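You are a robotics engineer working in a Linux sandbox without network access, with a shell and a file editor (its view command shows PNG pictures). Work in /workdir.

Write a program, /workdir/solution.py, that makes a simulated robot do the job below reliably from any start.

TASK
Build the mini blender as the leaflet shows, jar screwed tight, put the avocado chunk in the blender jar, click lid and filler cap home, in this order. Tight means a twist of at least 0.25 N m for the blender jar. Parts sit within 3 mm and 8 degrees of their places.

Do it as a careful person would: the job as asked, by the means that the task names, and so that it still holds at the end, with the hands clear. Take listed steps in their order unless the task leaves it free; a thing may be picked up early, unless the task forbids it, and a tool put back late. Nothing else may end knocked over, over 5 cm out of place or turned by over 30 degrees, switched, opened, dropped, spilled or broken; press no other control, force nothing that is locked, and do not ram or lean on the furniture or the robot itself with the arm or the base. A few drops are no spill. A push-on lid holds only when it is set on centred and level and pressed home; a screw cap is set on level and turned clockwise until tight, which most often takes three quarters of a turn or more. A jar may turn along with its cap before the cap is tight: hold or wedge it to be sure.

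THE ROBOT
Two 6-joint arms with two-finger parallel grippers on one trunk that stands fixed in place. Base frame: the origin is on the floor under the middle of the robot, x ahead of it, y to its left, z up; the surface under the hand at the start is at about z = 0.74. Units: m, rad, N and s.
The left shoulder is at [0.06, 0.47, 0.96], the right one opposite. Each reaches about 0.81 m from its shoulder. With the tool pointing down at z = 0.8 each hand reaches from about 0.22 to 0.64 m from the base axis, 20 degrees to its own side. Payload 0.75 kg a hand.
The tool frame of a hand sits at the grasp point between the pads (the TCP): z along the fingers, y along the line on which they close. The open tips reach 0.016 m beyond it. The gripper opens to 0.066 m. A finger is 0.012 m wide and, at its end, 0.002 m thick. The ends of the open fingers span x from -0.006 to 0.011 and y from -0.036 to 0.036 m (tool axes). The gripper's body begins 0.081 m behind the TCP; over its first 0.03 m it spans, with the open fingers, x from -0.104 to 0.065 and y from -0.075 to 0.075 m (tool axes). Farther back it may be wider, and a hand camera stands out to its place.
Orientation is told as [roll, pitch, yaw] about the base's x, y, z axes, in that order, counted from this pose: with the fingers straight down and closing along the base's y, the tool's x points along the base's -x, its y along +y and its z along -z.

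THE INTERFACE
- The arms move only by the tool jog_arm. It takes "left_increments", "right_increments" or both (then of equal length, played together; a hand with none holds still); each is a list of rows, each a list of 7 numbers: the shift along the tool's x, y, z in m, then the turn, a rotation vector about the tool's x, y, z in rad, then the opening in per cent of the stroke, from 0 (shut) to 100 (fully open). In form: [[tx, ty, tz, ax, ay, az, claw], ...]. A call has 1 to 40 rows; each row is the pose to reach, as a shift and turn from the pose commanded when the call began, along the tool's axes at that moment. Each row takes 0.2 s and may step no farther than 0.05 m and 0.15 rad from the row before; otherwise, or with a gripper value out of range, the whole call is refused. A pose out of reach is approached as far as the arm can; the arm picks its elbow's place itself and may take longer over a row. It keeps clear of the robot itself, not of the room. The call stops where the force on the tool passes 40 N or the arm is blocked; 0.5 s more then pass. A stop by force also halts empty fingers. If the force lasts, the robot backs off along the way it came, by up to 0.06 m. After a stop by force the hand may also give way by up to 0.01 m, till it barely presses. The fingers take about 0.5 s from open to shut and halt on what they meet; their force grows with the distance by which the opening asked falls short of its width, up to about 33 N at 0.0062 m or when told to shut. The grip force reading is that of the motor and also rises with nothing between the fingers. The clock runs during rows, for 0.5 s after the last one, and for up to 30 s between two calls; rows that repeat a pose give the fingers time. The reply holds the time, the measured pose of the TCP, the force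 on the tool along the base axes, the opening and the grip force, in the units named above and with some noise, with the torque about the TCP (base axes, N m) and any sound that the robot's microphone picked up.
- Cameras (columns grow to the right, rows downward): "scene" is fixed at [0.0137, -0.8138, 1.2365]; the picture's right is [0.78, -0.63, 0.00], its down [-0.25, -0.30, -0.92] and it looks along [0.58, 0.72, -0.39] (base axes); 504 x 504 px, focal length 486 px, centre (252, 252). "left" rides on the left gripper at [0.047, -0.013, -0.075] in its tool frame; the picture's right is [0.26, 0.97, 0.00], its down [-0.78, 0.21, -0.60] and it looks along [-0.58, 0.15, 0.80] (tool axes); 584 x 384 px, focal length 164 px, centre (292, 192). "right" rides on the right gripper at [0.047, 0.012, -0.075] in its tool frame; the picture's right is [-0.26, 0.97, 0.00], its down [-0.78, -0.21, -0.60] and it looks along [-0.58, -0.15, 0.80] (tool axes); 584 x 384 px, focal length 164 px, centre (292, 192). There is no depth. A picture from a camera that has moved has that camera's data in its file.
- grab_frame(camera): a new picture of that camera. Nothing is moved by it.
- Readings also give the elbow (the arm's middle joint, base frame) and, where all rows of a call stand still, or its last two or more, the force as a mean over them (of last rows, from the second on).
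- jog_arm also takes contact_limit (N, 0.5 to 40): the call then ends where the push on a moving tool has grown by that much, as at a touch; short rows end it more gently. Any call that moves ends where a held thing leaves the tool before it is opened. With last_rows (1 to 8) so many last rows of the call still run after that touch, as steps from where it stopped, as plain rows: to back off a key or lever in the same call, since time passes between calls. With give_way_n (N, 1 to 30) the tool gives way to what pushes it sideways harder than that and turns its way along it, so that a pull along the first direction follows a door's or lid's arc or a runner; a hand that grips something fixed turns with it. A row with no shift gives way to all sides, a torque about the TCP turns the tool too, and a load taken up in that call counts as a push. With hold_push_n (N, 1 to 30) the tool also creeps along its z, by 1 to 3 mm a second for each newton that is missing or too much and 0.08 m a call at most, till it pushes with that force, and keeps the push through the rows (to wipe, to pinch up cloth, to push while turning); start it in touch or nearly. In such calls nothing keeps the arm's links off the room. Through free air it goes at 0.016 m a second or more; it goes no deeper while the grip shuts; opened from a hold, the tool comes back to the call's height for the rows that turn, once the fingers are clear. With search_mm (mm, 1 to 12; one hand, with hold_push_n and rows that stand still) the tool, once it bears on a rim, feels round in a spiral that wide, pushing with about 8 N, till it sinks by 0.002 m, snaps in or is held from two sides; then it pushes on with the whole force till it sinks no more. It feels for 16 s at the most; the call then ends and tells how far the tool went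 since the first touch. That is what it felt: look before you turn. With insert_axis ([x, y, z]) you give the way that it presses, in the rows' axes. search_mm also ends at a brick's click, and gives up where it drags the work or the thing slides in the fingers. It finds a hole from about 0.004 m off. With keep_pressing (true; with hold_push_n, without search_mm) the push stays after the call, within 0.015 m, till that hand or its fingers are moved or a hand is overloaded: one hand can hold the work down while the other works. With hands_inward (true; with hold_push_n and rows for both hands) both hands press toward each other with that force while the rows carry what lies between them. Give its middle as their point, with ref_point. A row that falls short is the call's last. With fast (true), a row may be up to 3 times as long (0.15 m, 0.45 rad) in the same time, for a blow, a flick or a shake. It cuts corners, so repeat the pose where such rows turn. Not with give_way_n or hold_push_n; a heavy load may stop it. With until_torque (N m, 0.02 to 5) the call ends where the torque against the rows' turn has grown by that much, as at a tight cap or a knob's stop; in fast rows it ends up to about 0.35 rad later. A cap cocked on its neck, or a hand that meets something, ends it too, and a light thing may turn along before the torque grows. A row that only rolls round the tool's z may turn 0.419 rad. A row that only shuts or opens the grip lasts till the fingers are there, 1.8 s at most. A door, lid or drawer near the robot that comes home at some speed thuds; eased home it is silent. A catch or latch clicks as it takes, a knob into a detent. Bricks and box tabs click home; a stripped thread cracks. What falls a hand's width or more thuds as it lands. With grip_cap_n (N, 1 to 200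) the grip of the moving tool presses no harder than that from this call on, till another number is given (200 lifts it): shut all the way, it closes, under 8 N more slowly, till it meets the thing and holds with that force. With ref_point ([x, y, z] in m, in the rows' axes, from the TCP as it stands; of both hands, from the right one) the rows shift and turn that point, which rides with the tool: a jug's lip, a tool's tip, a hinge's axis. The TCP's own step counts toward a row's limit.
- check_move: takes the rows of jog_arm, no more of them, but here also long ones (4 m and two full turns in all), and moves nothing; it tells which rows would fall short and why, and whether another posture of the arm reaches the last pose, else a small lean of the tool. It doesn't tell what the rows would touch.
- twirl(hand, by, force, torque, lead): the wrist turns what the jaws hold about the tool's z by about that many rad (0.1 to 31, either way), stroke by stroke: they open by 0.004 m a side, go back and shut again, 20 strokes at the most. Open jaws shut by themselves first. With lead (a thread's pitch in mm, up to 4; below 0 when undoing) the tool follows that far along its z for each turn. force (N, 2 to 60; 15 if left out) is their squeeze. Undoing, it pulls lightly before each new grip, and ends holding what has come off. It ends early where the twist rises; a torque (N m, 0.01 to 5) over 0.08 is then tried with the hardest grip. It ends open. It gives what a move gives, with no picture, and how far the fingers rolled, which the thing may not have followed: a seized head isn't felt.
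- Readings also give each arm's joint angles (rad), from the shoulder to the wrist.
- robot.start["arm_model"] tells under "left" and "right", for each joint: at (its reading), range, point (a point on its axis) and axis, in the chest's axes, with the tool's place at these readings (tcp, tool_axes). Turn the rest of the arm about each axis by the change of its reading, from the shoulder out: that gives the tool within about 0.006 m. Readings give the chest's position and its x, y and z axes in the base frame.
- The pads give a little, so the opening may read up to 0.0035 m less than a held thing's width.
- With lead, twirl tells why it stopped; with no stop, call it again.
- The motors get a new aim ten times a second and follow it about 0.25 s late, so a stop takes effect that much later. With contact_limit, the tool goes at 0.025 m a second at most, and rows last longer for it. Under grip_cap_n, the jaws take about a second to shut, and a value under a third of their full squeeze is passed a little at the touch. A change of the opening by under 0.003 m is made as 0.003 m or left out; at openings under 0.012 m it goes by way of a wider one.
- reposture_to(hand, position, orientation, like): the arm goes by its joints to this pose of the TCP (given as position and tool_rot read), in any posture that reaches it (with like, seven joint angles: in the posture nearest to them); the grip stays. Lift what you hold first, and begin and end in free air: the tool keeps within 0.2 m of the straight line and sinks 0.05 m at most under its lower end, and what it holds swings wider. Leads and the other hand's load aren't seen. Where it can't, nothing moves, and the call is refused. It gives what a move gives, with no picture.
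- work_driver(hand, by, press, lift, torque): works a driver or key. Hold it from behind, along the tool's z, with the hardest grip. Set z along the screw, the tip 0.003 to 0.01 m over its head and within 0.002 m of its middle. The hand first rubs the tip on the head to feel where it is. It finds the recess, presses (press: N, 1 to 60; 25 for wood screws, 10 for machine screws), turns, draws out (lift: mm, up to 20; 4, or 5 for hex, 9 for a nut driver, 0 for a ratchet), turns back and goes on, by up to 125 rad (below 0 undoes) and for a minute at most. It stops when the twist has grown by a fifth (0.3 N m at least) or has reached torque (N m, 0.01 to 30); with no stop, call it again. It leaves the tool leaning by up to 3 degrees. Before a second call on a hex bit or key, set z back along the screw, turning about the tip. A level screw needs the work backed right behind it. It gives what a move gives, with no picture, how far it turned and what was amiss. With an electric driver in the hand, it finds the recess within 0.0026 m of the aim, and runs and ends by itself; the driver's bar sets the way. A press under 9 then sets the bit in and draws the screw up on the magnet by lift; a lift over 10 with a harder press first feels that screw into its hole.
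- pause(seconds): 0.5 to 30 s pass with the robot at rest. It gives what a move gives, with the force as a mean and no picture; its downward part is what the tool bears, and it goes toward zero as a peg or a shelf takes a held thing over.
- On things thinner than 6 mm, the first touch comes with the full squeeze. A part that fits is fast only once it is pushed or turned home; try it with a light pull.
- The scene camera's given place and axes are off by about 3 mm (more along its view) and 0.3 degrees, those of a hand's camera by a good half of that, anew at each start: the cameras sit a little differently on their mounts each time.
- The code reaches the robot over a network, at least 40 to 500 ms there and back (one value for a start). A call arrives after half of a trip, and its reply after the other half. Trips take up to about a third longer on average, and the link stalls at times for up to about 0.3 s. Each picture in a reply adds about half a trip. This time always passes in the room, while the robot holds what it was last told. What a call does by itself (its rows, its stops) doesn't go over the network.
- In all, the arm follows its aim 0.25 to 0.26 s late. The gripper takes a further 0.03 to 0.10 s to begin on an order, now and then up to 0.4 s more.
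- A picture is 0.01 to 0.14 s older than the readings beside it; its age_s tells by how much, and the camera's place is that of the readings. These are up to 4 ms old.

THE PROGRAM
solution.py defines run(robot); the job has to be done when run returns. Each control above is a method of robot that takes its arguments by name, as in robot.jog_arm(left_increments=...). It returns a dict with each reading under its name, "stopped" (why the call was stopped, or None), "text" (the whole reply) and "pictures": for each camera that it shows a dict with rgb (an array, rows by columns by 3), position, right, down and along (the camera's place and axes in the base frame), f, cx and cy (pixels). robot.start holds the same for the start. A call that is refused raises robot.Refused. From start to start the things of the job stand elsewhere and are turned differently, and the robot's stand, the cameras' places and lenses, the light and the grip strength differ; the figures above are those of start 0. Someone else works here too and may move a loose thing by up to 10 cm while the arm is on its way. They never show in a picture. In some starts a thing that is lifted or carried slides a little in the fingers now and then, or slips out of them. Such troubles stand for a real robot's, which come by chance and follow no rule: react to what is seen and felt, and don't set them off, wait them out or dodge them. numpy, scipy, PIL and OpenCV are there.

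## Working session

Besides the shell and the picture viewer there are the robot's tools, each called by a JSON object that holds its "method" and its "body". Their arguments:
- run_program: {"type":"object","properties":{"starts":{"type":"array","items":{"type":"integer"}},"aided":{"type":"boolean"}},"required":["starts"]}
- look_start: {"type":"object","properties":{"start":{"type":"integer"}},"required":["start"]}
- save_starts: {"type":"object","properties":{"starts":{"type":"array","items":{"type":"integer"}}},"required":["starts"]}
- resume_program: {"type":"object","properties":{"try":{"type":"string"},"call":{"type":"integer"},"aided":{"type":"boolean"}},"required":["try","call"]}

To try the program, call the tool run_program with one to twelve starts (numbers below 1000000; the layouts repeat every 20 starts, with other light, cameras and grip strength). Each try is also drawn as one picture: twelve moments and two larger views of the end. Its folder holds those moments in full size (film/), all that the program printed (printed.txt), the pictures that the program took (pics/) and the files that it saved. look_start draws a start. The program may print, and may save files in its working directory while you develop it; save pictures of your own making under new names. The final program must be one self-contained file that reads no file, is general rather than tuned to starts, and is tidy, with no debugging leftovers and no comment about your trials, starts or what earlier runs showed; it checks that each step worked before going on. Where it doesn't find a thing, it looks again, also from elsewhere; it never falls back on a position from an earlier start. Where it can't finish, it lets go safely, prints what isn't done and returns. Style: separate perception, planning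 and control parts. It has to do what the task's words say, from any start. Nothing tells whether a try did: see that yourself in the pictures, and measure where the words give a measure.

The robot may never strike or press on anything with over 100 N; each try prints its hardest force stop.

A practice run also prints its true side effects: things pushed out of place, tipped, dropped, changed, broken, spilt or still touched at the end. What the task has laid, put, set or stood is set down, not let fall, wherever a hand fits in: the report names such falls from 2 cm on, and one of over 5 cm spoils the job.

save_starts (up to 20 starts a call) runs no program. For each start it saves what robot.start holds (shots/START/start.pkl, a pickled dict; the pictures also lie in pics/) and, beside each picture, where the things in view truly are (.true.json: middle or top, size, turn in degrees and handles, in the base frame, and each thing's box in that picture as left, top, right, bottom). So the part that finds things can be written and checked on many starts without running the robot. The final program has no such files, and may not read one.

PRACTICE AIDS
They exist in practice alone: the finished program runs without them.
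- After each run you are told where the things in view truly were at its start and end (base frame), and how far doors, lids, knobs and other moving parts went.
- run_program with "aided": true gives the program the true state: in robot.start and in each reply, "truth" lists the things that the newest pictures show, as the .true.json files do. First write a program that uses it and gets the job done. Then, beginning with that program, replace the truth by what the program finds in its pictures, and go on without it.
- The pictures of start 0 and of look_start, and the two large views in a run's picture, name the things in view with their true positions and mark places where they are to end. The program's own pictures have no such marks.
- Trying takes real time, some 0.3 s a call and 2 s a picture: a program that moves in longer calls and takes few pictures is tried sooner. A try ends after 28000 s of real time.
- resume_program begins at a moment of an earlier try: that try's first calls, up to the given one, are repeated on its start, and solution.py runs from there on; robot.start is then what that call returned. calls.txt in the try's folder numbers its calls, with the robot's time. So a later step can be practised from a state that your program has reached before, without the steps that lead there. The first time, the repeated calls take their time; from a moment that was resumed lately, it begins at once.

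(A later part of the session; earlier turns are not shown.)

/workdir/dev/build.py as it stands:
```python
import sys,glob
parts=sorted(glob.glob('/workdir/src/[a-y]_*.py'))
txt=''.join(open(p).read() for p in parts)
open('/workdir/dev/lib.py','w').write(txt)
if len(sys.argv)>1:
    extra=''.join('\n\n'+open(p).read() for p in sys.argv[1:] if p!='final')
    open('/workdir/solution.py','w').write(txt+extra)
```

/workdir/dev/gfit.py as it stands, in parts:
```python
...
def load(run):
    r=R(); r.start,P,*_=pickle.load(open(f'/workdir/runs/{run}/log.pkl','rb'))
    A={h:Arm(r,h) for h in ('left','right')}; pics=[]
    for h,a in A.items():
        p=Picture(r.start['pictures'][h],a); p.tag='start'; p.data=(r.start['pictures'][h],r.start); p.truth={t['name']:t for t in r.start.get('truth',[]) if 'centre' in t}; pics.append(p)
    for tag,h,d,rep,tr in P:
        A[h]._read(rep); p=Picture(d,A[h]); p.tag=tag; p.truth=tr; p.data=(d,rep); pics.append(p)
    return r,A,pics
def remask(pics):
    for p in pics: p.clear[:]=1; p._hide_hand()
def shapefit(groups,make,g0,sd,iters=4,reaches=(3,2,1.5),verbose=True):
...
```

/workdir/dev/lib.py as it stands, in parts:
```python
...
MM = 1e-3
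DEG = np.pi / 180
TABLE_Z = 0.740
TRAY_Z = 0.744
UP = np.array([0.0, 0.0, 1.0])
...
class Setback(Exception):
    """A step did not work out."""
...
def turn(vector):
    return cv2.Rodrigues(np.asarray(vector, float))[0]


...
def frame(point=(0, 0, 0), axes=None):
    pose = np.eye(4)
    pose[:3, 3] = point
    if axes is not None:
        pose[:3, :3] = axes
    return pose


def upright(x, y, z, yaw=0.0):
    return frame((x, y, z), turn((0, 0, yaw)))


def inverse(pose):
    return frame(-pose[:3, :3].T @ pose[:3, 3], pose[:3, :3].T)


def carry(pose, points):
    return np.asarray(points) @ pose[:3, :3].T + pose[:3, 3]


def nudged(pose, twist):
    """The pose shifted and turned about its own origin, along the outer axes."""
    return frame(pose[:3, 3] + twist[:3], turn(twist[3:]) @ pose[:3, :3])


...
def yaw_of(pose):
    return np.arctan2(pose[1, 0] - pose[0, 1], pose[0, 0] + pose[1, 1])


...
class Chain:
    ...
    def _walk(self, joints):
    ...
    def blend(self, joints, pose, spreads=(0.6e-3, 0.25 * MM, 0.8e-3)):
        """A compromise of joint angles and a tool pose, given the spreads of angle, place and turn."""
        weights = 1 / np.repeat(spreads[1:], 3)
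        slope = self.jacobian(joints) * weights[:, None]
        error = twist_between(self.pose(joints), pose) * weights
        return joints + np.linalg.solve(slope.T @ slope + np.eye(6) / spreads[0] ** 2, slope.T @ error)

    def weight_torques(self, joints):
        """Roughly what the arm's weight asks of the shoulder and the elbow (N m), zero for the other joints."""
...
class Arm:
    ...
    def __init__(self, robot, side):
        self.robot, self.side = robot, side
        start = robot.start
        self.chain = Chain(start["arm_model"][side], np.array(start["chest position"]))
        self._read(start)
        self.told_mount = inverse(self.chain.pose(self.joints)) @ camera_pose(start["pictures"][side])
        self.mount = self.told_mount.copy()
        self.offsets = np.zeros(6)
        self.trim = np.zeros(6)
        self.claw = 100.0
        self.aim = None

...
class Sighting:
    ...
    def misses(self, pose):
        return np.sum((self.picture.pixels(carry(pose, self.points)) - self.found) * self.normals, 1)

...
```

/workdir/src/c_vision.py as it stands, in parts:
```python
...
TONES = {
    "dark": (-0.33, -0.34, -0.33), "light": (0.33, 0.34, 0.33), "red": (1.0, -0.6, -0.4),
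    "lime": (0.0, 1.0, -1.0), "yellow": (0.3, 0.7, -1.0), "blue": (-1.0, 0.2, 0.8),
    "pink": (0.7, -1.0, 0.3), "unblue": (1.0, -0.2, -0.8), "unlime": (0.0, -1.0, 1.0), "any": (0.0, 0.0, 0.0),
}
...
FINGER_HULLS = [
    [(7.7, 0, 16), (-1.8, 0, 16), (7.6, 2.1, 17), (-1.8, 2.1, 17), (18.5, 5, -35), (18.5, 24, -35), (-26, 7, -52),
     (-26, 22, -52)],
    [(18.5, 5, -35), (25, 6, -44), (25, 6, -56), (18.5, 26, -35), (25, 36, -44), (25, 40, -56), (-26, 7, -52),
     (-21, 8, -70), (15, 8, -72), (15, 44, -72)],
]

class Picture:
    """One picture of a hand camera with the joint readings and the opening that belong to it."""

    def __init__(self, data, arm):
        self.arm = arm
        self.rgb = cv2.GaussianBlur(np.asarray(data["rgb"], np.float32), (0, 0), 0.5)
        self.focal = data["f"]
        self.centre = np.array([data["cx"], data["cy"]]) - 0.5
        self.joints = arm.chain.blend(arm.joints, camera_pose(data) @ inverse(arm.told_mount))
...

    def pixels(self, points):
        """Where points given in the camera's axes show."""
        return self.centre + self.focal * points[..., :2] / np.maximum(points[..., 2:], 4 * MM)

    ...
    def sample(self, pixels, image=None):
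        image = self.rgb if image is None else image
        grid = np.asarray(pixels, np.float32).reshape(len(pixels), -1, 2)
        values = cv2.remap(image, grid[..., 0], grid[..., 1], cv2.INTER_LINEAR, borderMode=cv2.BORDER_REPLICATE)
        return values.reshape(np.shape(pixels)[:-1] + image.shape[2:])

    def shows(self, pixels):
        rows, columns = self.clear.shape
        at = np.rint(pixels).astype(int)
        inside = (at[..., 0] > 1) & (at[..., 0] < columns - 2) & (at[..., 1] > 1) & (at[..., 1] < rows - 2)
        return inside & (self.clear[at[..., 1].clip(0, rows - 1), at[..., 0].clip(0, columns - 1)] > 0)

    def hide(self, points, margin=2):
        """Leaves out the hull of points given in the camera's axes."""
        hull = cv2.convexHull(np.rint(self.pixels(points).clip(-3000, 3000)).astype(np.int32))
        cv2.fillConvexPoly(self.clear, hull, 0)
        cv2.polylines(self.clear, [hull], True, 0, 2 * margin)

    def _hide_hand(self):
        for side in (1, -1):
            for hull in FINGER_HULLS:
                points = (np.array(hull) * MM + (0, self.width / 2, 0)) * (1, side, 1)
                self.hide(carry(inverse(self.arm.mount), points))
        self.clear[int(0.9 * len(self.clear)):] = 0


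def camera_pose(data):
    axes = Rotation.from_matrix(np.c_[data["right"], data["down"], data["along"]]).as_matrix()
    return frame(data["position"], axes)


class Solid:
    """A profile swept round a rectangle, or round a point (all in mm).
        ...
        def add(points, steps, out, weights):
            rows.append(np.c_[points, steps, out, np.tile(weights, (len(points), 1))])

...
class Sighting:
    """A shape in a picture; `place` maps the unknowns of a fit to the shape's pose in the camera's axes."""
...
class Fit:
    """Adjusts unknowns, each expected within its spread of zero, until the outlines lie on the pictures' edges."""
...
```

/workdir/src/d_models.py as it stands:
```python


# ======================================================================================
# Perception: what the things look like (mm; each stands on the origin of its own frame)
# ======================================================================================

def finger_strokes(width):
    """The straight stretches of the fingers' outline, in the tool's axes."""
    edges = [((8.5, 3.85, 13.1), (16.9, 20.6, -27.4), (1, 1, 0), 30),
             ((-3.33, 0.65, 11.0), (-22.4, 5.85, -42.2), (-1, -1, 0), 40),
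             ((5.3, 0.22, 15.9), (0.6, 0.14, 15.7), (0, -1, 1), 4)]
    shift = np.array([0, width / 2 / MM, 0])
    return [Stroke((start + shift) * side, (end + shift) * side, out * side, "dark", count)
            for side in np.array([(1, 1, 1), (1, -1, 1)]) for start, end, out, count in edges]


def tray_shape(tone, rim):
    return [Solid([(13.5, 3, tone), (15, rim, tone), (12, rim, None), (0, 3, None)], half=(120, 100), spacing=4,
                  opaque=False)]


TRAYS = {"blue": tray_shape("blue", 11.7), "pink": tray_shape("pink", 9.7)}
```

View /tmp/a.png

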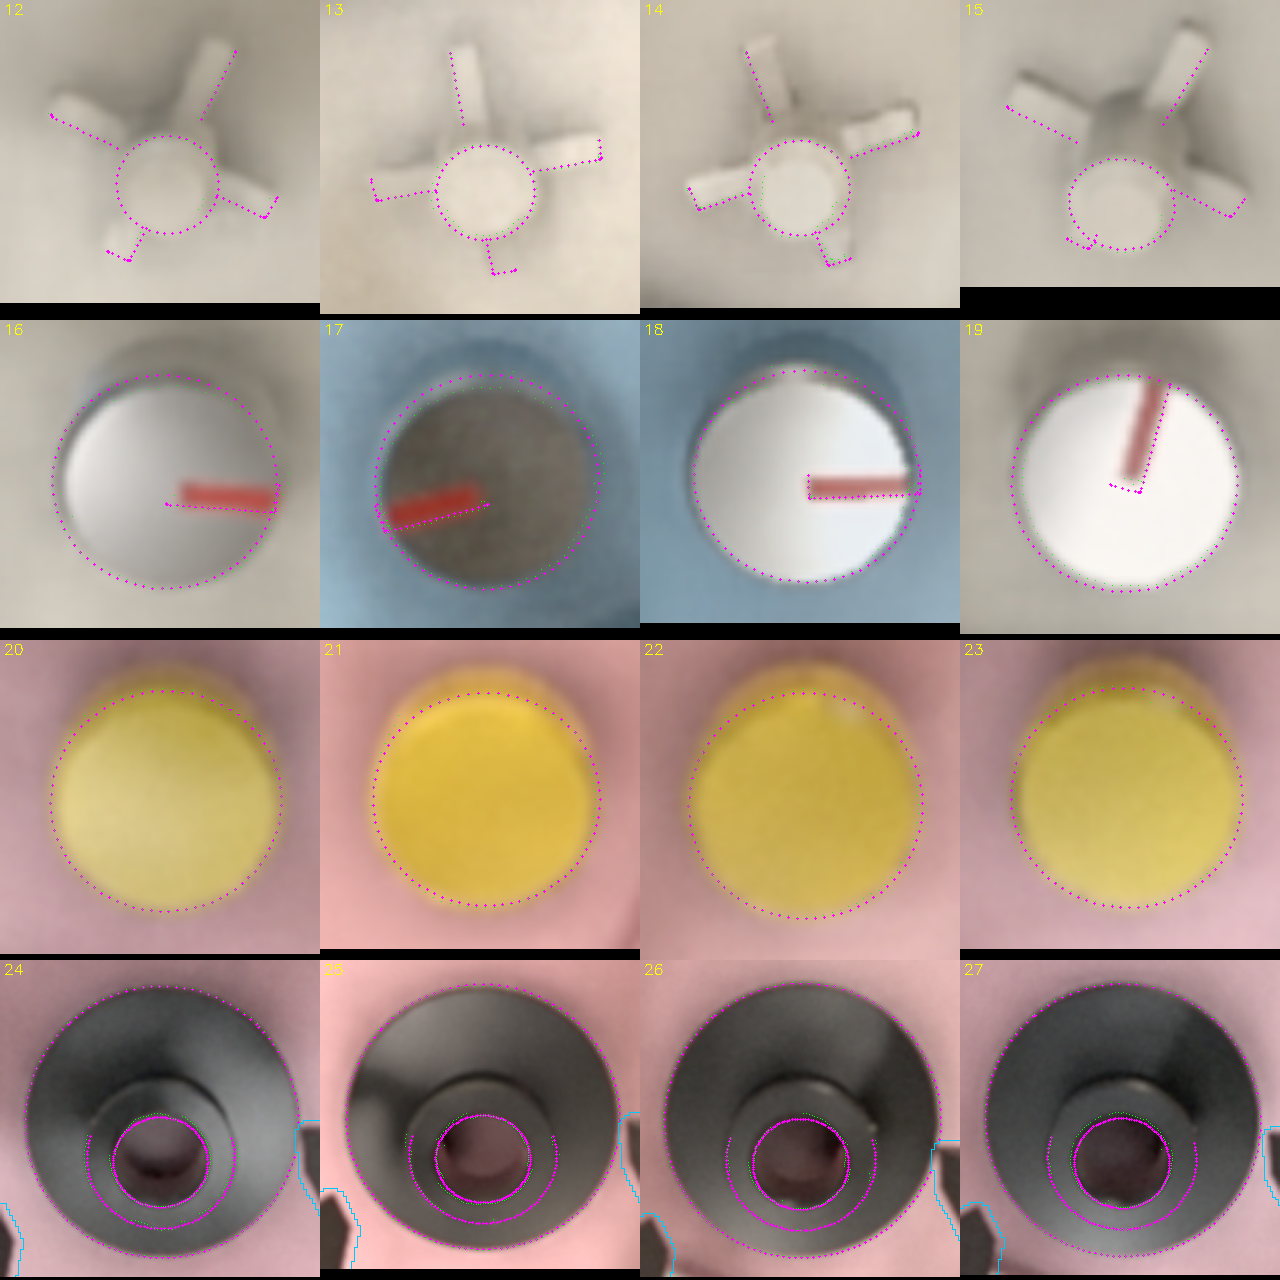

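```bash
cd /workdir; python3 - <<'E'
s=open('src/c_vision.py').read()
old=s[s.index('class Picture:'):s.index('    def pixels(self, points):')]
new='''class View:
    """A picture and the pose of its camera."""

    def __init__(self, data):
        self.rgb = cv2.GaussianBlur(np.asarray(data["rgb"], np.float32), (0, 0), 0.5)
        self.focal = data["f"]
        self.centre = np.array([data["cx"], data["cy"]]) - 0.5
        self.told_pose = camera_pose(data)
        self.clear = np.ones(self.rgb.shape[:2], np.uint8)

    @property
    def pose(self):
        return self.told_pose

'''
s=s.replace(old,new)
old=s[s.index('    def _hide_hand(self):'):s.index('def camera_pose')]
new='''    def plan(self, points):
        """The colours at a grid of points, and where the picture shows them."""
        local = carry(inverse(self.pose), points)
        pixels = self.pixels(local)
        return self.sample(pixels), self.shows(pixels) & (local[..., 2] > 0.5 * np.abs(local[..., 0]))


class Picture(View):
    """A picture of a hand camera with the joint readings and the opening that belong to it."""

    def __init__(self, data, arm):
        super().__init__(data)
        self.arm = arm
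        self.joints = arm.chain.blend(arm.joints, self.told_pose @ inverse(arm.told_mount))
        self.width = arm.width
        self.hide_hand()

    @property
    def tool(self):
        return self.arm.chain.pose(self.joints + self.arm.offsets)

    @property
    def pose(self):
        return self.tool @ self.arm.mount

    def hide_hand(self):
        self.clear[:] = 1
        for side in (1, -1):
            for hull in FINGER_HULLS:
                points = (np.array(hull) * MM + (0, self.width / 2, 0)) * (1, side, 1)
                self.hide(carry(inverse(self.arm.mount), points))
        self.clear[int(0.9 * len(self.clear)):] = 0


'''
s=s.replace(old,new)
s+='''

class Mark:
    """The rim of a level face (mm): a rectangle with rounded corners, or a circle, of one tone."""

    def __init__(self, radius, height, tone, half=(0, 0), at=(0, 0), yaw=0.0, weight=1.0):
        rim = Solid([(0, 0, None), (radius, 0, None), (0, 1, None)], half, spacing=0.5)
        axes = turn((0, 0, yaw))[:2, :2].T
        self.points = (rim.core + radius * MM * rim.outward) @ axes + np.array(at) * MM
        self.normals = rim.outward @ axes
        lengths = np.linalg.norm(self.points - np.roll(self.points, 1, 0), axis=1)
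        self.weights = weight * lengths / lengths.sum()
        self.height, self.tone = height * MM, tone

    def kernels(self, yaw, cell):
        axes = turn((0, 0, yaw))[:2, :2].T
        cells, normals = np.rint(self.points @ axes / cell).astype(int), self.normals @ axes
        if self.tone == "any":
            normals = np.c_[normals[:, 0] ** 2 - normals[:, 1] ** 2, 2 * normals[:, 0] * normals[:, 1]]
        middle = np.abs(cells).max()
        kernels = np.zeros((2 * middle + 1, 2 * middle + 1, 2), np.float32)
        np.add.at(kernels, (cells[:, 1] + middle, cells[:, 0] + middle), normals * self.weights[:, None])
        return kernels


def edge_field(views, points, tone):
    """The outward direction of the edges of a tone over a level grid, as agreed on by the views."""
    total, count = np.zeros(points.shape[:2] + (2,), np.float32), np.zeros(points.shape[:2], np.float32)
    for view in views:
        colours, shown = view.plan(points)
        shown = cv2.erode(shown.astype(np.uint8), np.ones((3, 3), np.uint8))
        colours = cv2.GaussianBlur(colours, (0, 0), 0.9)
        scale = 8 * (0.8 + 0.012 * colours.mean(2, keepdims=True))
        across, along = (cv2.Sobel(colours, -1, *order) / scale for order in ((1, 0), (0, 1)))
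        if tone == "any":
            field = np.dstack([(across ** 2 - along ** 2).mean(2), 2 * (across * along).mean(2)])
            field /= 1 + (across ** 2 + along ** 2).mean(2, keepdims=True)
        else:
            field = -np.dstack([across @ np.float32(TONES[tone]), along @ np.float32(TONES[tone])])
            field /= np.sqrt(1 + np.sum(field ** 2, 2, keepdims=True))
        total += field * shown[..., None]
        count += shown
    return total / np.maximum(count, 1)[..., None]


def search(views, marks, centre, radius, floor, yaws=(0.0,), cell=MM, count=4):
    """The upright poses near the centre where the marks fit best, with their scores; floor gives the heights."""
    margin = max(np.linalg.norm(mark.points, axis=1).max() for mark in marks)
    steps = np.arange(-radius - margin, radius + margin, cell)
    grid = np.dstack(np.meshgrid(centre[0] + steps, centre[1] + steps))
    heights = floor(grid)
    fields = {key: edge_field(views, np.dstack([grid, heights + key[0]]), key[1])
              for key in {(mark.height, mark.tone) for mark in marks}}
    scores = np.zeros((len(yaws),) + heights.shape, np.float32)
    for score, yaw in zip(scores, yaws):
        for mark in marks:
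            field, kernels = fields[mark.height, mark.tone], mark.kernels(yaw, cell)
            for k in (0, 1):
                score += cv2.filter2D(field[..., k], -1, kernels[..., k], borderType=cv2.BORDER_CONSTANT)
    best = scores.max(0) / sum(mark.weights.sum() for mark in marks)
    best[np.linalg.norm(grid - centre[:2], axis=2) > radius] = -1
    found = []
    for _ in range(count):
        at = np.unravel_index(best.argmax(), best.shape)
        if best[at] > 0:
            found.append((best[at], upright(*grid[at], heights[at], yaws[scores[:, at[0], at[1]].argmax()])))
        best[np.linalg.norm(grid - grid[at], axis=2) < 0.8 * margin] = -1
    return found
'''
open('src/c_vision.py','w').write(s)
s=open('dev/gfit.py').read()
s=s.replace("p.clear[:]=1; p._hide_hand()","p.hide_hand()")
open('dev/gfit.py','w').write(s)
s=open('src/d_models.py').read()
s=s[:s.index('def tray_shape')]+'''class Model:
    """A kind of thing: its solids, the marks to search for, its extent, and the turn after which it looks alike."""

    def __init__(self, name, shape, marks, radius, height, period=0.0):
        self.name, self.shape, self.marks = name, shape, marks
        self.radius, self.height, self.period = radius * MM, height * MM, period * DEG

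    @property
    def yaws(self):
        return np.arange(0, self.period, 1.6 * MM / self.radius + 5 * DEG) if self.period else [0.0]


def block(half, low, high, tone, at, yaw=0.0, side=None, **options):
    """A small box whose top face has the tone."""
    return Solid([(0, low, None), (0.3, low, side), (0.3, high, tone), (0, high, None)], np.subtract(half, 0.3),
                 (*at, 0), yaw, creases=() if side else (2,), **options)


def tray(tone, rim):
    shape = Solid([(13.5, 3, tone), (15, rim, tone), (12, rim, None), (0, 3, None)], (120, 100), spacing=4,
                  opaque=False)
    return Model(tone + " tray", [shape], [Mark(15, rim, tone, (120, 100))], 180, 12, 180)


TRAYS = [tray("blue", 11.7), tray("pink", 9.7)]
TRAY_HALF = np.array([0.135, 0.115])
KNOB_SHAFT = -79.0
SPOKES = [(11 * np.array([np.cos(k * np.pi / 2), np.sin(k * np.pi / 2)]), k * np.pi / 2) for k in range(4)]

BASE = Model("blender base", [
    Solid([(0, 0, None), (59.5, 0, "dark"), (59.5, 12.2, "dark"), (57.2, 12.21, "lime"), (56.7, 20.5, "lime"),
           (54, 36.5, "lime"), (50.9, 52.5, "lime"), (43.6, 70.7, "dark"), (40.4, 78.5, "dark"), (38, 78.51, "dark"),
           (38, 84, "dark"), (30.1, 84, None), (30.1, 78.5, None), (0, 78.5, None)], creases=(3, 7), spacing=2.5),
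    Solid([(0, 1, None), (13, 1, "lime"), (13, 25.3, "lime"), (0, 25.3, None)], (17.65, 13.4), (-70.65, 0, 0),
          spacing=2)],
    [Mark(43.6, 70.7, "unlime"), Mark(13, 25.3, "lime", (17.65, 13.4), (-70.65, 0))], 60, 84, 360)
COUPLING = Model("drive coupling", [
    Solid([(3.4, 0, None), (14, 0, "dark"), (14, 10, "dark"), (8, 10, "light"), (3.4, 10, None)], creases=(4,))],
    [Mark(14, 8, "dark"), Mark(3.4, 10, "dark", weight=0.3)], 14, 14)
KNOB = Model("speed knob", [
    Solid([(0, 0, None), (14.2, 0, None), (14.2, 15.4, "any"), (0, 15.4, None)], creases=(2,)),
    block((1.3, 6.2), 15.4, 16, "red", (0, 7.8), spacing=0.8, opaque=False)],
    [Mark(14.2, 15.4, "any"), Mark(0.3, 16, "red", (1.2, 6), (0, 7.8))], 15, 16, 360)
COLLAR = Model("jar collar", [
    Solid([(17.2, 17.5, None), (26, 17.5, None), (26, 0, None), (29.4, 0, None), (29.4, 33.8, "dark"),
           (26, 33.8, None), (26, 19.6, "dark"), (17.2, 19.6, None)], creases=(4,), spacing=2),
    *[block((3.8, 4.3), 0, 10.5, "dark", (0, 32.3 * side), side="dark") for side in (1, -1)]],
    [Mark(29.4, 33.8, "dark"), Mark(17.2, 19.6, "light", weight=0.4),
     *[Mark(0.5, 10, "dark", (3.3, 3.8), (0, 32.3 * side), weight=0.15) for side in (1, -1)]], 37, 35, 180)
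PLATE = Model("spindle plate", [
    Solid([(0, 0, None), (25.2, 0, None), (25.2, 6.3, "any"), (7.3, 6.3, None), (7.3, 16.3, "any"),
           (2.3, 16.3, None), (2.3, 26, "any"), (0, 26, None)], creases=(2, 3), spacing=1.5)],
    [Mark(25.2, 6.3, "any"), Mark(7.3, 12, "any", weight=0.5)], 25, 26)
RING = Model("sealing ring", [
    Solid([(19.5, 0, None), (24.9, 0, None), (24.9, 4.8, "red"), (19.5, 4.8, None)], spacing=2)],
    [Mark(24.9, 4, "red"), Mark(19.5, 4, "blue")], 25, 5)
BEATER = Model("beater", [
    Solid([(0, 0, None), (6.5, 0, None), (6.5, 15, "light"), (0, 15, None)], creases=(2,), spacing=1),
    *[block((6, 1.8), 1, 3.9, "light", at, yaw, spacing=1) for at, yaw in SPOKES]],
    [Mark(6.3, 15, "light"), *[Mark(0.3, 3.9, "light", (5.2, 1.6), at, yaw, 0.5) for at, yaw in SPOKES]], 17.5, 16, 90)
LID = Model("jar lid", [
    Solid([(12.5, 0, None), (33, 0, None), (33, 6, None), (38.3, 6, "dark"), (38.3, 9, "dark"), (19.2, 9, None),
           (19.2, 22.7, "any"), (15.5, 22.7, "any"), (12.5, 22.7, None)], creases=(8,), spacing=2)],
    [Mark(38.3, 9, "dark"), Mark(12.5, 22.7, "any", weight=0.3)], 38.5, 23)
CAP = Model("filler cap", [
    Solid([(0, 0, None), (14.9, 0, None), (14.9, 18.5, "yellow"), (0, 18.5, None)], creases=(2,))],
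    [Mark(15, 17, "yellow")], 15, 20)
'''
open('src/d_models.py','w').write(s)
E
cat > src/e_scene.py <<'E'


# ======================================================================================
# Perception: the work place
# ======================================================================================

def level_floor(points):
    return np.full(np.shape(points)[:-1], TABLE_Z)


def find_trays(view):
    """Rough poses of the two trays in the picture of the fixed camera."""
    poses = []
    for model, side in zip(TRAYS, (1, -1)):
        found = search([view], model.marks, np.array([0.45, 0.22 * side]), 0.25, level_floor,
                       np.arange(-45, 46, 3) * DEG, 5 * MM, 1)
        if not found:
            raise Setback(f"the {model.name} is not in sight")
        poses.append(found[0][1])
    return poses


def calibrate(arms, pictures, trays, reaches):
    """Fits the arms' joint offsets, the cameras' mounts and the trays' poses to the trays' and fingers' outlines."""
    own = [0.01, 0.01, 0.01, 0.04, 0.04, 0.06] + [2.5 * MM] * 3 + [0.2 * DEG] * 3
    spreads = own * len(arms) + [8 * MM, 8 * MM, 2 * DEG] * len(trays)

    def offsets(values, arm):
        return arm.offsets + values[12 * arms.index(arm):][:6]

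    def mount(values, arm):
        return nudged(arm.mount, values[12 * arms.index(arm) + 6:][:6])

    def tray_pose(values, k):
        x, y, yaw = values[12 * len(arms) + 3 * k:][:3]
        return nudged(trays[k], np.array([x, y, 0, 0, 0, yaw]))

    def tray_sighting(picture, k):
        arm = picture.arm
        return Sighting(picture, TRAYS[k].shape, lambda values: inverse(
            arm.chain.pose(picture.joints + offsets(values, arm)) @ mount(values, arm)) @ tray_pose(values, k))

    def finger_sighting(picture):
        return Sighting(picture, finger_strokes(picture.width), lambda values: inverse(mount(values, picture.arm)),
                        masked=False, jitter=(0.1 * MM, 0.02 * DEG))

    sightings = [tray_sighting(picture, k) for picture in pictures for k in range(len(trays))]
    for arm in arms:
        sightings += [finger_sighting(picture) for picture in pictures if picture.arm is arm][:3]
    fit = Fit(sightings, spreads, reaches)
    poses = [tray_pose(fit.values, k) for k in range(len(trays))]
    for arm in arms:
        arm.offsets, arm.mount = offsets(fit.values, arm), mount(fit.values, arm)
    for picture in pictures:
        picture.hide_hand()
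    return poses, fit.support
E
python3 dev/build.py; cat > /tmp/t.py <<'E'
import sys; sys.path.insert(0,'/workdir/dev')
from gfit import *
import json,glob,time
for s in range(20):
    st=pickle.load(open(f'/workdir/shots/{s}/start.pkl','rb')); T={t['name']:t for t in json.load(open(glob.glob(f'/workdir/shots/{s}/pics/*scene*.true.json')[0]))['things'] if 'centre' in t}
    t0=time.time(); P=find_trays(View(st['pictures']['scene']))
    print(s,T['mini blender base']['centre'][:2],[(np.round(1000*(p[:2,3]-T[k+' drying tray']['centre'][:2])).tolist(),round(yaw_of(p)/DEG-T[k+' drying tray']['yaw']-90)) for p,k in zip(P,('blue','pink'))],'%.1f'%(time.time()-t0))
print(st['arm_model']['left']['range'])
E
python3 /tmp/t.py
```

```text
0 [0.495, -0.028] [([4.0, 2.0], 0), ([8.0, 3.0], 1)] 0.3
1 [0.445, 0.022] [([9.0, 12.0], 3), ([2.0, 7.0], -1)] 0.3
2 [0.445, -0.078] [([-6.0, -23.0], 3), ([-1.0, -15.0], 0)] 0.2
3 [0.495, 0.122] [([-1.0, -8.0], 0), ([-1.0, -4.0], 0)] 0.2
4 [0.445, -0.028] [([14.0, -8.0], 3), ([5.0, -2.0], -1)] 0.2
5 [0.445, 0.072] [([-6.0, 2.0], 0), ([3.0, -4.0], 2)] 0.2
6 [0.445, 0.122] [([4.0, 12.0], 0), ([7.0, 10.0], 0)] 0.2
7 [0.445, -0.078] [([-1.0, -3.0], 0), ([1.0, -10.0], 1)] 0.2
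8 [0.445, -0.078] [([-1.0, 7.0], 3), ([9.0, 2.0], 0)] 0.2
9 [0.445, 0.022] [([4.0, -8.0], 0), ([5.0, -5.0], 0)] 0.2
10 [0.445, 0.122] [([4.0, -13.0], 3), ([3.0, -8.0], -1)] 0.2
11 [0.495, -0.028] [([-11.0, 22.0], -3), ([-11.0, 26.0], 1)] 0.2
12 [0.445, -0.078] [([-1.0, -3.0], 3), ([-1.0, 5.0], 2)] 0.2
13 [0.495, 0.072] [([-1.0, 7.0], 0), ([5.0, -7.0], -1)] 0.2
14 [0.495, 0.072] [([-1.0, 2.0], 3), ([6.0, -5.0], -1)] 0.3
15 [0.495, -0.028] [([4.0, 2.0], 3), ([-1.0, 5.0], 0)] 0.2
16 [0.495, 0.072] [([-6.0, -3.0], 0), ([-3.0, -8.0], 2)] 0.2
17 [0.495, -0.078] [([4.0, -8.0], 3), ([4.0, -4.0], 1)] 0.2
18 [0.545, 0.072] [([4.0, 2.0], -3), ([1.0, 6.0], -1)] 0.2
19 [0.495, 0.022] [([-1.0, -3.0], 3), ([8.0, -16.0], -2)] 0.2
[[-3.05433, 3.05433], [-1.81514, 1.22173], [0.0, 0.0], [0.03491, 3.10669], [-3.05433, 3.05433], [-1.8326, 2.19911], [-3.05433, 3.05433]]
```

```bash
cd /workdir; cat >> src/e_scene.py <<'E'


class Bench:
    """Where the trays and the things are believed to be."""

    def __init__(self, trays):
        self.trays = trays
        self.poses = {}

    def inset(self, points):
        """How far inside the rim of a tray the points lie."""
        points = np.asarray(points)[..., :2]
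        return np.max([np.min(TRAY_HALF - np.abs((points - tray[:2, 3]) @ tray[:2, :2]), axis=-1)
                       for tray in self.trays], axis=0)

    def floor(self, points):
        return np.where(self.inset(points) > 0, TRAY_Z, TABLE_Z)


def measure(model, pose, pictures, spreads=(3 * MM, 0.7 * MM, 0.3 * DEG), screens=(), reaches=(6, 4, 2.5, 1.5)):
    """The pose near the given one that fits the pictures, and the share of the outline that shows there."""
    shift, lift, lean = spreads
    views = [inverse(picture.pose) for picture in pictures]
    sightings = [Sighting(picture, model.shape, lambda values, view=view: view @ nudged(pose, values), screens)
                 for picture, view in zip(pictures, views)]
    fit = Fit(sightings, (shift, shift, lift, lean, lean, (8 if model.period else 0.01) * DEG), reaches)
    return nudged(pose, fit.values), fit.support
E
python3 dev/build.py; cat > /tmp/t.py <<'E'
import sys; sys.path.insert(0,'/workdir/dev')
from gfit import *
import time
N={'drive coupling':COUPLING,'speed knob':KNOB,'jar collar':COLLAR,'spindle plate':PLATE,'sealing ring':RING,'blunt beater':BEATER,'jar lid':LID,'filler cap':CAP,'mini blender base':BASE}
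rng=np.random.default_rng(0)
for s in (0,5,14):
  for trial in range(2):
    r,A,pics=load(f'010_start{s}'); t0=time.time()
    tr=find_trays(View(r.start['pictures']['scene'])); d=np.r_[rng.normal(size=2)*0.025*trial,0,0,0,0]; tr=[nudged(t,d) for t in tr]
    ps=[p for p in pics if p.tag in('start','tray')]; arms=list(A.values())
    tr,s1=calibrate(arms,ps,tr,(40,30,20,12,8)); tr,s2=calibrate(arms,ps,tr,(6,4,2.5,1.5)); T=ps[2].truth|ps[-1].truth
    print(s,d[:2]*1000,'%.2f %.2f %.1fs'%(s1,s2,time.time()-t0),[1000*(t[:2,3]-T[k+' drying tray']['centre'][:2]) for t,k in zip(tr,('blue','pink'))],[a.offsets/DEG for a in arms])
  B=Bench(tr)
  for n,m in N.items():
    h=1 if m in(LID,CAP) else 0; pp=[p for p in ps if p.arm is arms[h]][1:]; t0=time.time()
    T=pp[0].truth|pp[-1].truth
    for v in (pp[:4],pp[:1]):
      F=search(v,m.marks,tr[h][:3,3],0.26,B.floor,m.yaws,1.25*MM if m is not BASE else 3*MM,3)
      print('  %-14s'%m.name,'%.1fs'%(time.time()-t0),' | '.join('%.2f %.2f %4.0f'%(sc,measure(m,P,v)[1],1000*np.linalg.norm(P[:2,3]-T[n]['centre'][:2])) for sc,P in F),end='  ')
    print()
E
python3 /tmp/t.py
```

```text
0 [ 0. -0.] 0.87 0.88 3.0s [array([ 0.82, -1.08]), array([-1.66, -1.01])] [array([ 0.67,  0.14, -0.19, -1.33, -0.53,  4.9 ]), array([ 0.25,  0.04,  0.24, -1.39,  0.39, -0.75])]
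0 [16.01  2.62] 0.87 0.88 3.0s [array([ 0.84, -1.01]), array([-1.63, -0.98])] [array([ 0.67,  0.13, -0.19, -1.33, -0.52,  4.89]), array([ 0.25,  0.04,  0.24, -1.39,  0.39, -0.75])]
  drive coupling 0.2s 0.95 0.99    1 | 0.67 0.28  264 | 0.66 0.20   59    drive coupling 0.5s 0.73 0.25  312 | 0.70 0.33  152 | 0.69 0.31  264  
  speed knob     1.0s 0.77 0.73    2 | 0.55 0.66  230 | 0.48 0.35  210    speed knob     1.9s 0.77 0.75    2 | 0.47 0.29   12 | 0.39 0.45  376  
  jar collar     2.3s 0.53 0.42    4 | 0.48 0.39  230 | 0.47 0.27  128    jar collar     4.6s 0.65 0.39    4 | 0.50 0.18   80 | 0.47 0.24  128  
  spindle plate  0.3s 0.73 0.75  109 | 0.67 0.85    1 | 0.57 0.35  141    spindle plate  0.6s 0.73 0.75  108 | 0.66 0.85    1 | 0.55 0.40  138  
  sealing ring   0.3s 1.00 1.00    1 | 0.51 0.16   86 | 0.40 0.43  105    sealing ring   0.5s 1.00 1.00    1 | 0.59 0.30   87 | 0.36 0.49  105  
  beater         0.6s 0.40 0.21  162 | 0.40 0.54    3 | 0.38 0.34  396    beater         1.3s 0.42 0.32  163 | 0.41 0.57    1 | 0.38 0.32  165  
  jar lid        0.3s 0.95 0.87    1 | 0.58 0.30  251 | 0.38 0.15   95    jar lid        0.6s 0.93 0.79    1 | 0.35 0.43  252 | 0.34 0.15  158  
  filler cap     0.1s 0.99 1.00    2 | 0.92 0.40  120 | 0.65 0.49  270    filler cap     0.3s 0.94 0.39  121 | 0.67 0.50  208 | 0.62 0.60  264  
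  blender base   0.8s 0.65 0.66   25 | 0.57 0.05  218 | 0.56 0.06  199    blender base   1.9s 0.59 0.07  184 | 0.50 0.07  218 | 0.49 0.10  100  
5 [-0.  0.] 0.89 0.88 3.0s [array([ 1.79, -0.61]), array([0.2 , 0.28])] [array([-0.57,  0.03, -0.19,  1.68, -0.18, -2.88]), array([-0.17,  0.14, -0.23,  0.26,  0.76, -1.46])]
5 [32.6  23.68] 0.87 0.88 2.9s [array([ 1.82, -0.55]), array([0.25, 0.32])] [array([-0.58,  0.04, -0.19,  1.68, -0.18, -2.89]), array([-0.18,  0.16, -0.27,  0.27,  0.78, -1.47])]
  drive coupling 0.2s 0.96 0.98    2 | 0.73 0.42  265 | 0.67 0.26   60    drive coupling 0.4s 0.70 0.32  153 | 0.66 0.30  319 | 0.66 0.34   61  
  speed knob     1.0s 0.85 0.85    2 | 0.56 0.63  139 | 0.48 0.33   15    speed knob     1.9s 0.40 0.39  199 | 0.40 0.21  180 | 0.38 0.44  301  
  jar collar     2.2s 0.55 0.45    3 | 0.51 0.40  232 | 0.48 0.28  130    jar collar     4.4s 0.63 0.48    4 | 0.48 0.22   81 | 0.47 0.30  129  
  spindle plate  0.3s 0.73 0.73  108 | 0.67 0.90    1 | 0.62 0.37  143    spindle plate  0.6s 0.72 0.76  107 | 0.63 0.88    2 | 0.62 0.44  144  
  sealing ring   0.3s 1.00 1.00    3 | 0.56 0.21   85 | 0.39 0.47  106    sealing ring   0.5s 0.99 1.00    2 | 0.65 0.35   86 | 0.36 0.52  106  
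  beater         0.6s 0.44 0.25  155 | 0.43 0.37  391 | 0.38 0.35  159    beater         1.4s 0.45 0.38  154 | 0.41 0.47  183 | 0.39 0.36  158  
  jar lid        0.3s 0.95 0.83    2 | 0.56 0.32  259 | 0.39 0.13  213    jar lid        0.6s 0.95 0.76    3 | 0.42 0.43  259 | 0.37 0.11  222  
  filler cap     0.1s 0.99 0.98    1 | 0.93 0.37  122 | 0.64 0.25  209    filler cap     0.3s 0.94 0.45  122 | 0.66 0.51  212 | 0.66 0.55  263  
  blender base   0.8s 0.59 0.06  210 | 0.56 0.07  205 | 0.55 0.05  252    blender base   1.9s 0.57 0.14  205 | 0.52 0.11   98 | 0.51 0.06  210  
14 [-0. -0.] 0.86 0.87 3.0s [array([-7.19,  0.09]), array([-7.42,  1.07])] [array([-0.07,  0.18, -0.22,  0.1 ,  2.44, -1.76]), array([ 0.38,  0.1 ,  0.12, -0.86,  1.87,  4.44])]
14 [-15.58   1.03] 0.87 0.87 3.0s [array([-7.21,  0.07]), array([-7.45,  1.05])] [array([-0.07,  0.17, -0.21,  0.1 ,  2.43, -1.75]), array([ 0.38,  0.11,  0.11, -0.86,  1.88,  4.44])]
  drive coupling 0.2s 0.94 1.00    7 | 0.71 0.27  259 | 0.69 0.34  148    drive coupling 0.5s 0.74 0.43  303 | 0.71 0.30  148 | 0.65 0.44  233  
  speed knob     1.0s 0.86 0.90    8 | 0.55 0.62  147 | 0.42 0.34    6    speed knob     1.9s 0.83 0.90    8 | 0.46 0.37    5 | 0.39 0.44  269  
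  jar collar     2.3s 0.62 0.58   11 | 0.46 0.21  124 | 0.45 0.28  223    jar collar     4.6s 0.68 0.54    8 | 0.50 0.24   74 | 0.47 0.20  125  
  spindle plate  0.3s 0.74 0.76  108 | 0.62 0.33  149 | 0.61 0.91    9    spindle plate  0.6s 0.75 0.75  108 | 0.64 0.93    7 | 0.63 0.47  142  
  sealing ring   0.3s 1.00 1.00    7 | 0.57 0.21   94 | 0.40 0.47  107    sealing ring   0.5s 1.00 1.00    8 | 0.66 0.34   95 | 0.35 0.52  106  
  beater         0.6s 0.54 0.69    7 | 0.40 0.28  288 | 0.38 0.20  260    beater         1.4s 0.46 0.40  287 | 0.40 0.38  246 | 0.40 0.45  285  
  jar lid        0.3s 0.95 0.86    7 | 0.53 0.21  257 | 0.41 0.22  215    jar lid        0.6s 0.94 0.81    7 | 0.54 0.24  256 | 0.41 0.13  215  
  filler cap     0.1s 0.99 1.00    7 | 0.91 0.33  120 | 0.64 0.44  269    filler cap     0.3s 0.93 0.43  120 | 0.64 0.41  269 | 0.64 0.53  264  
  blender base   0.8s 0.58 0.06  215 | 0.56 0.65   14 | 0.55 0.08  205    blender base   1.9s 0.60 0.10  182 | 0.52 0.09  101 | 0.52 0.07  215  
```

```bash
cd /workdir; cat > /tmp/t.py <<'E'
import sys; sys.path.insert(0,'/workdir/dev')
from gfit import *
import lib,inspect
src=inspect.getsource(lib.calibrate)
src=src.replace("* len(trays)\n","* len(trays)+[5*MM,0.5*DEG,0.5*DEG]\n",1).replace("return nudged(trays[k], np.array([x, y, 0, 0, 0, yaw]))","return frame((.45,0,.74))@frame((0,0,values[-3]),turn((*values[-2:],0)))@frame((-.45,0,-.74))@nudged(trays[k], np.array([x, y, 0, 0, 0, yaw]))").replace("return poses, fit.support","return poses,fit").replace('def calibrate','def cal2')
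exec(src,globals())
for s in (0,5,14):
    r,A,pics=load(f'010_start{s}'); print(r.start['chest position'],r.start['chest axes'])
    tr=find_trays(View(r.start['pictures']['scene']))
    ps=[p for p in pics if p.tag in('start','tray')]; arms=list(A.values())
    tr,s1=calibrate(arms,ps,tr,(40,30,20,12,8)); tr,s2=calibrate(arms,ps,tr,(6,4,2.5,1.5))
    _,f=cal2(arms,pics,tr,(4,2.5,1.5,1.5)); print(s2,f.support,f.values[-3:]/(MM,DEG,DEG),f.doubts[-3:]/(MM,DEG,DEG),f.values[:6]/DEG,f.values[12:18]/DEG)
E
python3 /tmp/t.py; python3 - <<'E'
import pickle
for s in range(20):
    st=pickle.load(open(f'/workdir/shots/{s}/start.pkl','rb')); print(st['chest position'],end=' ')
print(st.keys())
E
```

```text
[-0.0002, 0.0, 0.9599] [[1.0, 0.0, 0.0], [0.0, 1.0, 0.0], [0.0, 0.0, 1.0]]
0.8833520235184672 0.7907331747163721 [ 2.11 -0.16 -0.48] [0.29 0.02 0.03] [ 0.09 -0.32  0.26 -0.03 -0.26  0.1 ] [ 0.08 -0.39  0.04 -0.32  0.21  0.12]
[-0.0, -0.0, 0.96] [[1.0, 0.0004, 0.0], [-0.0004, 1.0, 0.0], [0.0, 0.0, 1.0]]
0.8784651264156994 0.8164420718396891 [ 4.28 -0.15 -0.66] [0.25 0.02 0.03] [ 0.03 -0.71  0.43 -0.04 -0.26  0.14] [-0.01 -0.37 -0.17 -0.27  0.35 -0.01]
[0.0001, -0.0001, 0.96] [[1.0, 0.0, 0.0], [0.0, 1.0, 0.0], [0.0, 0.0, 1.0]]
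0.8692575491589095 0.7974772030062104 [ 2.03  0.07 -0.47] [0.29 0.02 0.03] [ 0.02 -0.33  0.04 -0.13 -0.    0.05] [-0.1  -0.17 -0.07 -0.08  0.02 -0.12]
[-0.0002, 0.0, 0.9599] [-0.0001, 0.0, 0.96] [-0.0001, 0.0001, 0.9599] [0.0001, -0.0002, 0.96] [-0.0, -0.0001, 0.9601] [-0.0, -0.0, 0.96] [-0.0, 0.0002, 0.9599] [0.0, 0.0, 0.96] [-0.0, -0.0001, 0.9601] [0.0, 0.0001, 0.9602] [0.0001, -0.0001, 0.96] [-0.0001, 0.0001, 0.9602] [-0.0001, -0.0003, 0.9599] [0.0002, 0.0002, 0.9601] [0.0001, -0.0001, 0.96] [0.0, -0.0, 0.96] [0.0, -0.0002, 0.9602] [-0.0001, 0.0001, 0.96] [0.0001, 0.0001, 0.9599] [0.0001, 0.0001, 0.9599] dict_keys(['stopped', 'text', 'time_s', 'left_position', 'left_tool_rot', 'left_wrist_force', 'left_torque', 'left_gripper_width', 'left_finger_force', 'left_joint angles', 'left_elbow', 'right_position', 'right_tool_rot', 'right_wrist_force', 'right_torque', 'right_gripper_width', 'right_finger_force', 'right_joint angles', 'right_elbow', 'chest position', 'chest axes', 'pictures', 'arm_model'])
```

```bash
cd /workdir; cat > /tmp/t.py <<'E'
import sys; sys.path.insert(0,'/workdir/dev')
from gfit import *
import lib,inspect
def wt(chain,q):
    pose,axes,points=chain._walk(q); t=chain.weight_torques(q)
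    for k in (3,4,5): t[k]=axes[k]@np.cross(carry(pose,(-0.01,0,-0.11))-points[k],-9*UP)
    return t
src=inspect.getsource(lib.calibrate)
src=src.replace("* len(trays)\n","* len(trays)+EX\n",1).replace("return nudged(trays[k], np.array([x, y, 0, 0, 0, yaw]))","return frame((.45,0,.74))@frame((0,0,values[-3]),turn((*values[-2:],0)))@frame((-.45,0,-.74))@nudged(trays[k], np.array([x, y, 0, 0, 0, yaw]))").replace("return poses, fit.support","return poses,fit").replace('def calibrate','def cal2')
src=src.replace("picture.joints + offsets(values, arm))","picture.joints + offsets(values, arm)+picture.wt*np.r_[0,values[-8:-3]])").replace("    for arm in arms:\n        arm.offsets, arm.mount = offsets(fit.values, arm), mount(fit.values, arm)\n","")
exec(src,globals())
for s in (0,5,14):
    r,A,pics=load(f'010_start{s}')
    for p in pics: p.wt=wt(p.arm.chain,p.joints)
    tr=find_trays(View(r.start['pictures']['scene']))
    ps=[p for p in pics if p.tag in('start','tray')]; arms=list(A.values())
    tr,s1=calibrate(arms,ps,tr,(40,30,20,12,8)); tr,s2=calibrate(arms,pics,tr,(6,4,2.5,1.5))
    e=1e-9
    for EX in ([e]*8,[e]*5+[5*MM,.5*DEG,.5*DEG],[3e-3,3e-3,.02,.02,e]+[e]*3,[3e-3,3e-3,.02,.02,e]+[5*MM,e,e],[3e-3,3e-3,.02,.02,e]+[5*MM,.5*DEG,.5*DEG]):
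        _,f=cal2(arms,pics,tr,(4,2.5,1.5,1.5)); m=np.concatenate([np.abs(x.misses(x.place(f.values)))[x.trust>.3] for x in f.sightings])
        print('%.3f %.3f'%(f.support,np.median(m)),f.values[-8:]/([1e-3]*6+[DEG]*2),f.doubts[-8:]/([1e-3]*6+[DEG]*2))
print(np.ptp([p.wt for p in pics],axis=0),np.mean([p.wt for p in pics],axis=0))
E
python3 /tmp/t.py
```

```text
0.758 0.300 [-0. -0. -0. -0. -0.  0. -0. -0.] [0. 0. 0. 0. 0. 0. 0. 0.]
0.792 0.245 [-0.   -0.    0.    0.    0.    2.09 -0.17 -0.48] [0.   0.   0.   0.   0.   0.29 0.02 0.03]
0.775 0.285 [-0.46 -0.39 -0.05 -0.24 -0.   -0.   -0.   -0.  ] [0.07 0.21 3.02 0.84 0.   0.   0.   0.  ]
0.778 0.287 [-0.8   0.13  0.5  -0.46  0.   -1.52 -0.   -0.  ] [0.12 0.27 3.02 0.85 0.   0.48 0.   0.  ]
0.791 0.245 [-0.11 -0.44  4.44  1.49  0.    1.69 -0.17 -0.45] [0.13 0.26 2.99 0.84 0.   0.55 0.02 0.04]
0.762 0.346 [-0. -0. -0.  0.  0.  0. -0. -0.] [0. 0. 0. 0. 0. 0. 0. 0.]
0.818 0.251 [ 0.   -0.   -0.    0.    0.    4.3  -0.15 -0.66] [0.   0.   0.   0.   0.   0.25 0.02 0.03]
0.792 0.340 [-0.65 -0.26 -3.06 -0.3   0.   -0.   -0.   -0.  ] [0.06 0.2  2.94 0.93 0.   0.   0.   0.  ]
0.792 0.341 [-0.71 -0.16 -3.12 -0.41  0.   -0.26 -0.   -0.  ] [0.1  0.24 2.94 0.95 0.   0.38 0.   0.  ]
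0.822 0.255 [ 0.31 -0.96  1.55  3.31  0.    5.34 -0.16 -0.69] [0.11 0.23 2.86 0.91 0.   0.43 0.02 0.04]
0.775 0.296 [-0. -0. -0. -0.  0.  0.  0. -0.] [0. 0. 0. 0. 0. 0. 0. 0.]
0.799 0.269 [-0.   -0.    0.    0.    0.    2.    0.07 -0.46] [0.   0.   0.   0.   0.   0.29 0.02 0.03]
0.791 0.279 [-0.39 -1.02  2.17  2.47  0.   -0.    0.   -0.  ] [0.07 0.22 2.88 0.82 0.   0.   0.   0.  ]
0.792 0.276 [-0.63 -0.65  2.13  2.28  0.   -1.01  0.   -0.  ] [0.12 0.26 2.88 0.83 0.   0.43 0.   0.  ]
0.803 0.262 [-0.21 -0.65  4.46  2.16  0.    1.3   0.07 -0.38] [0.13 0.26 2.88 0.85 0.   0.52 0.02 0.04]
[0.   7.22 2.22 0.17 0.71 0.1 ] [ 0.    8.33  3.68  0.    0.16 -0.  ]
```

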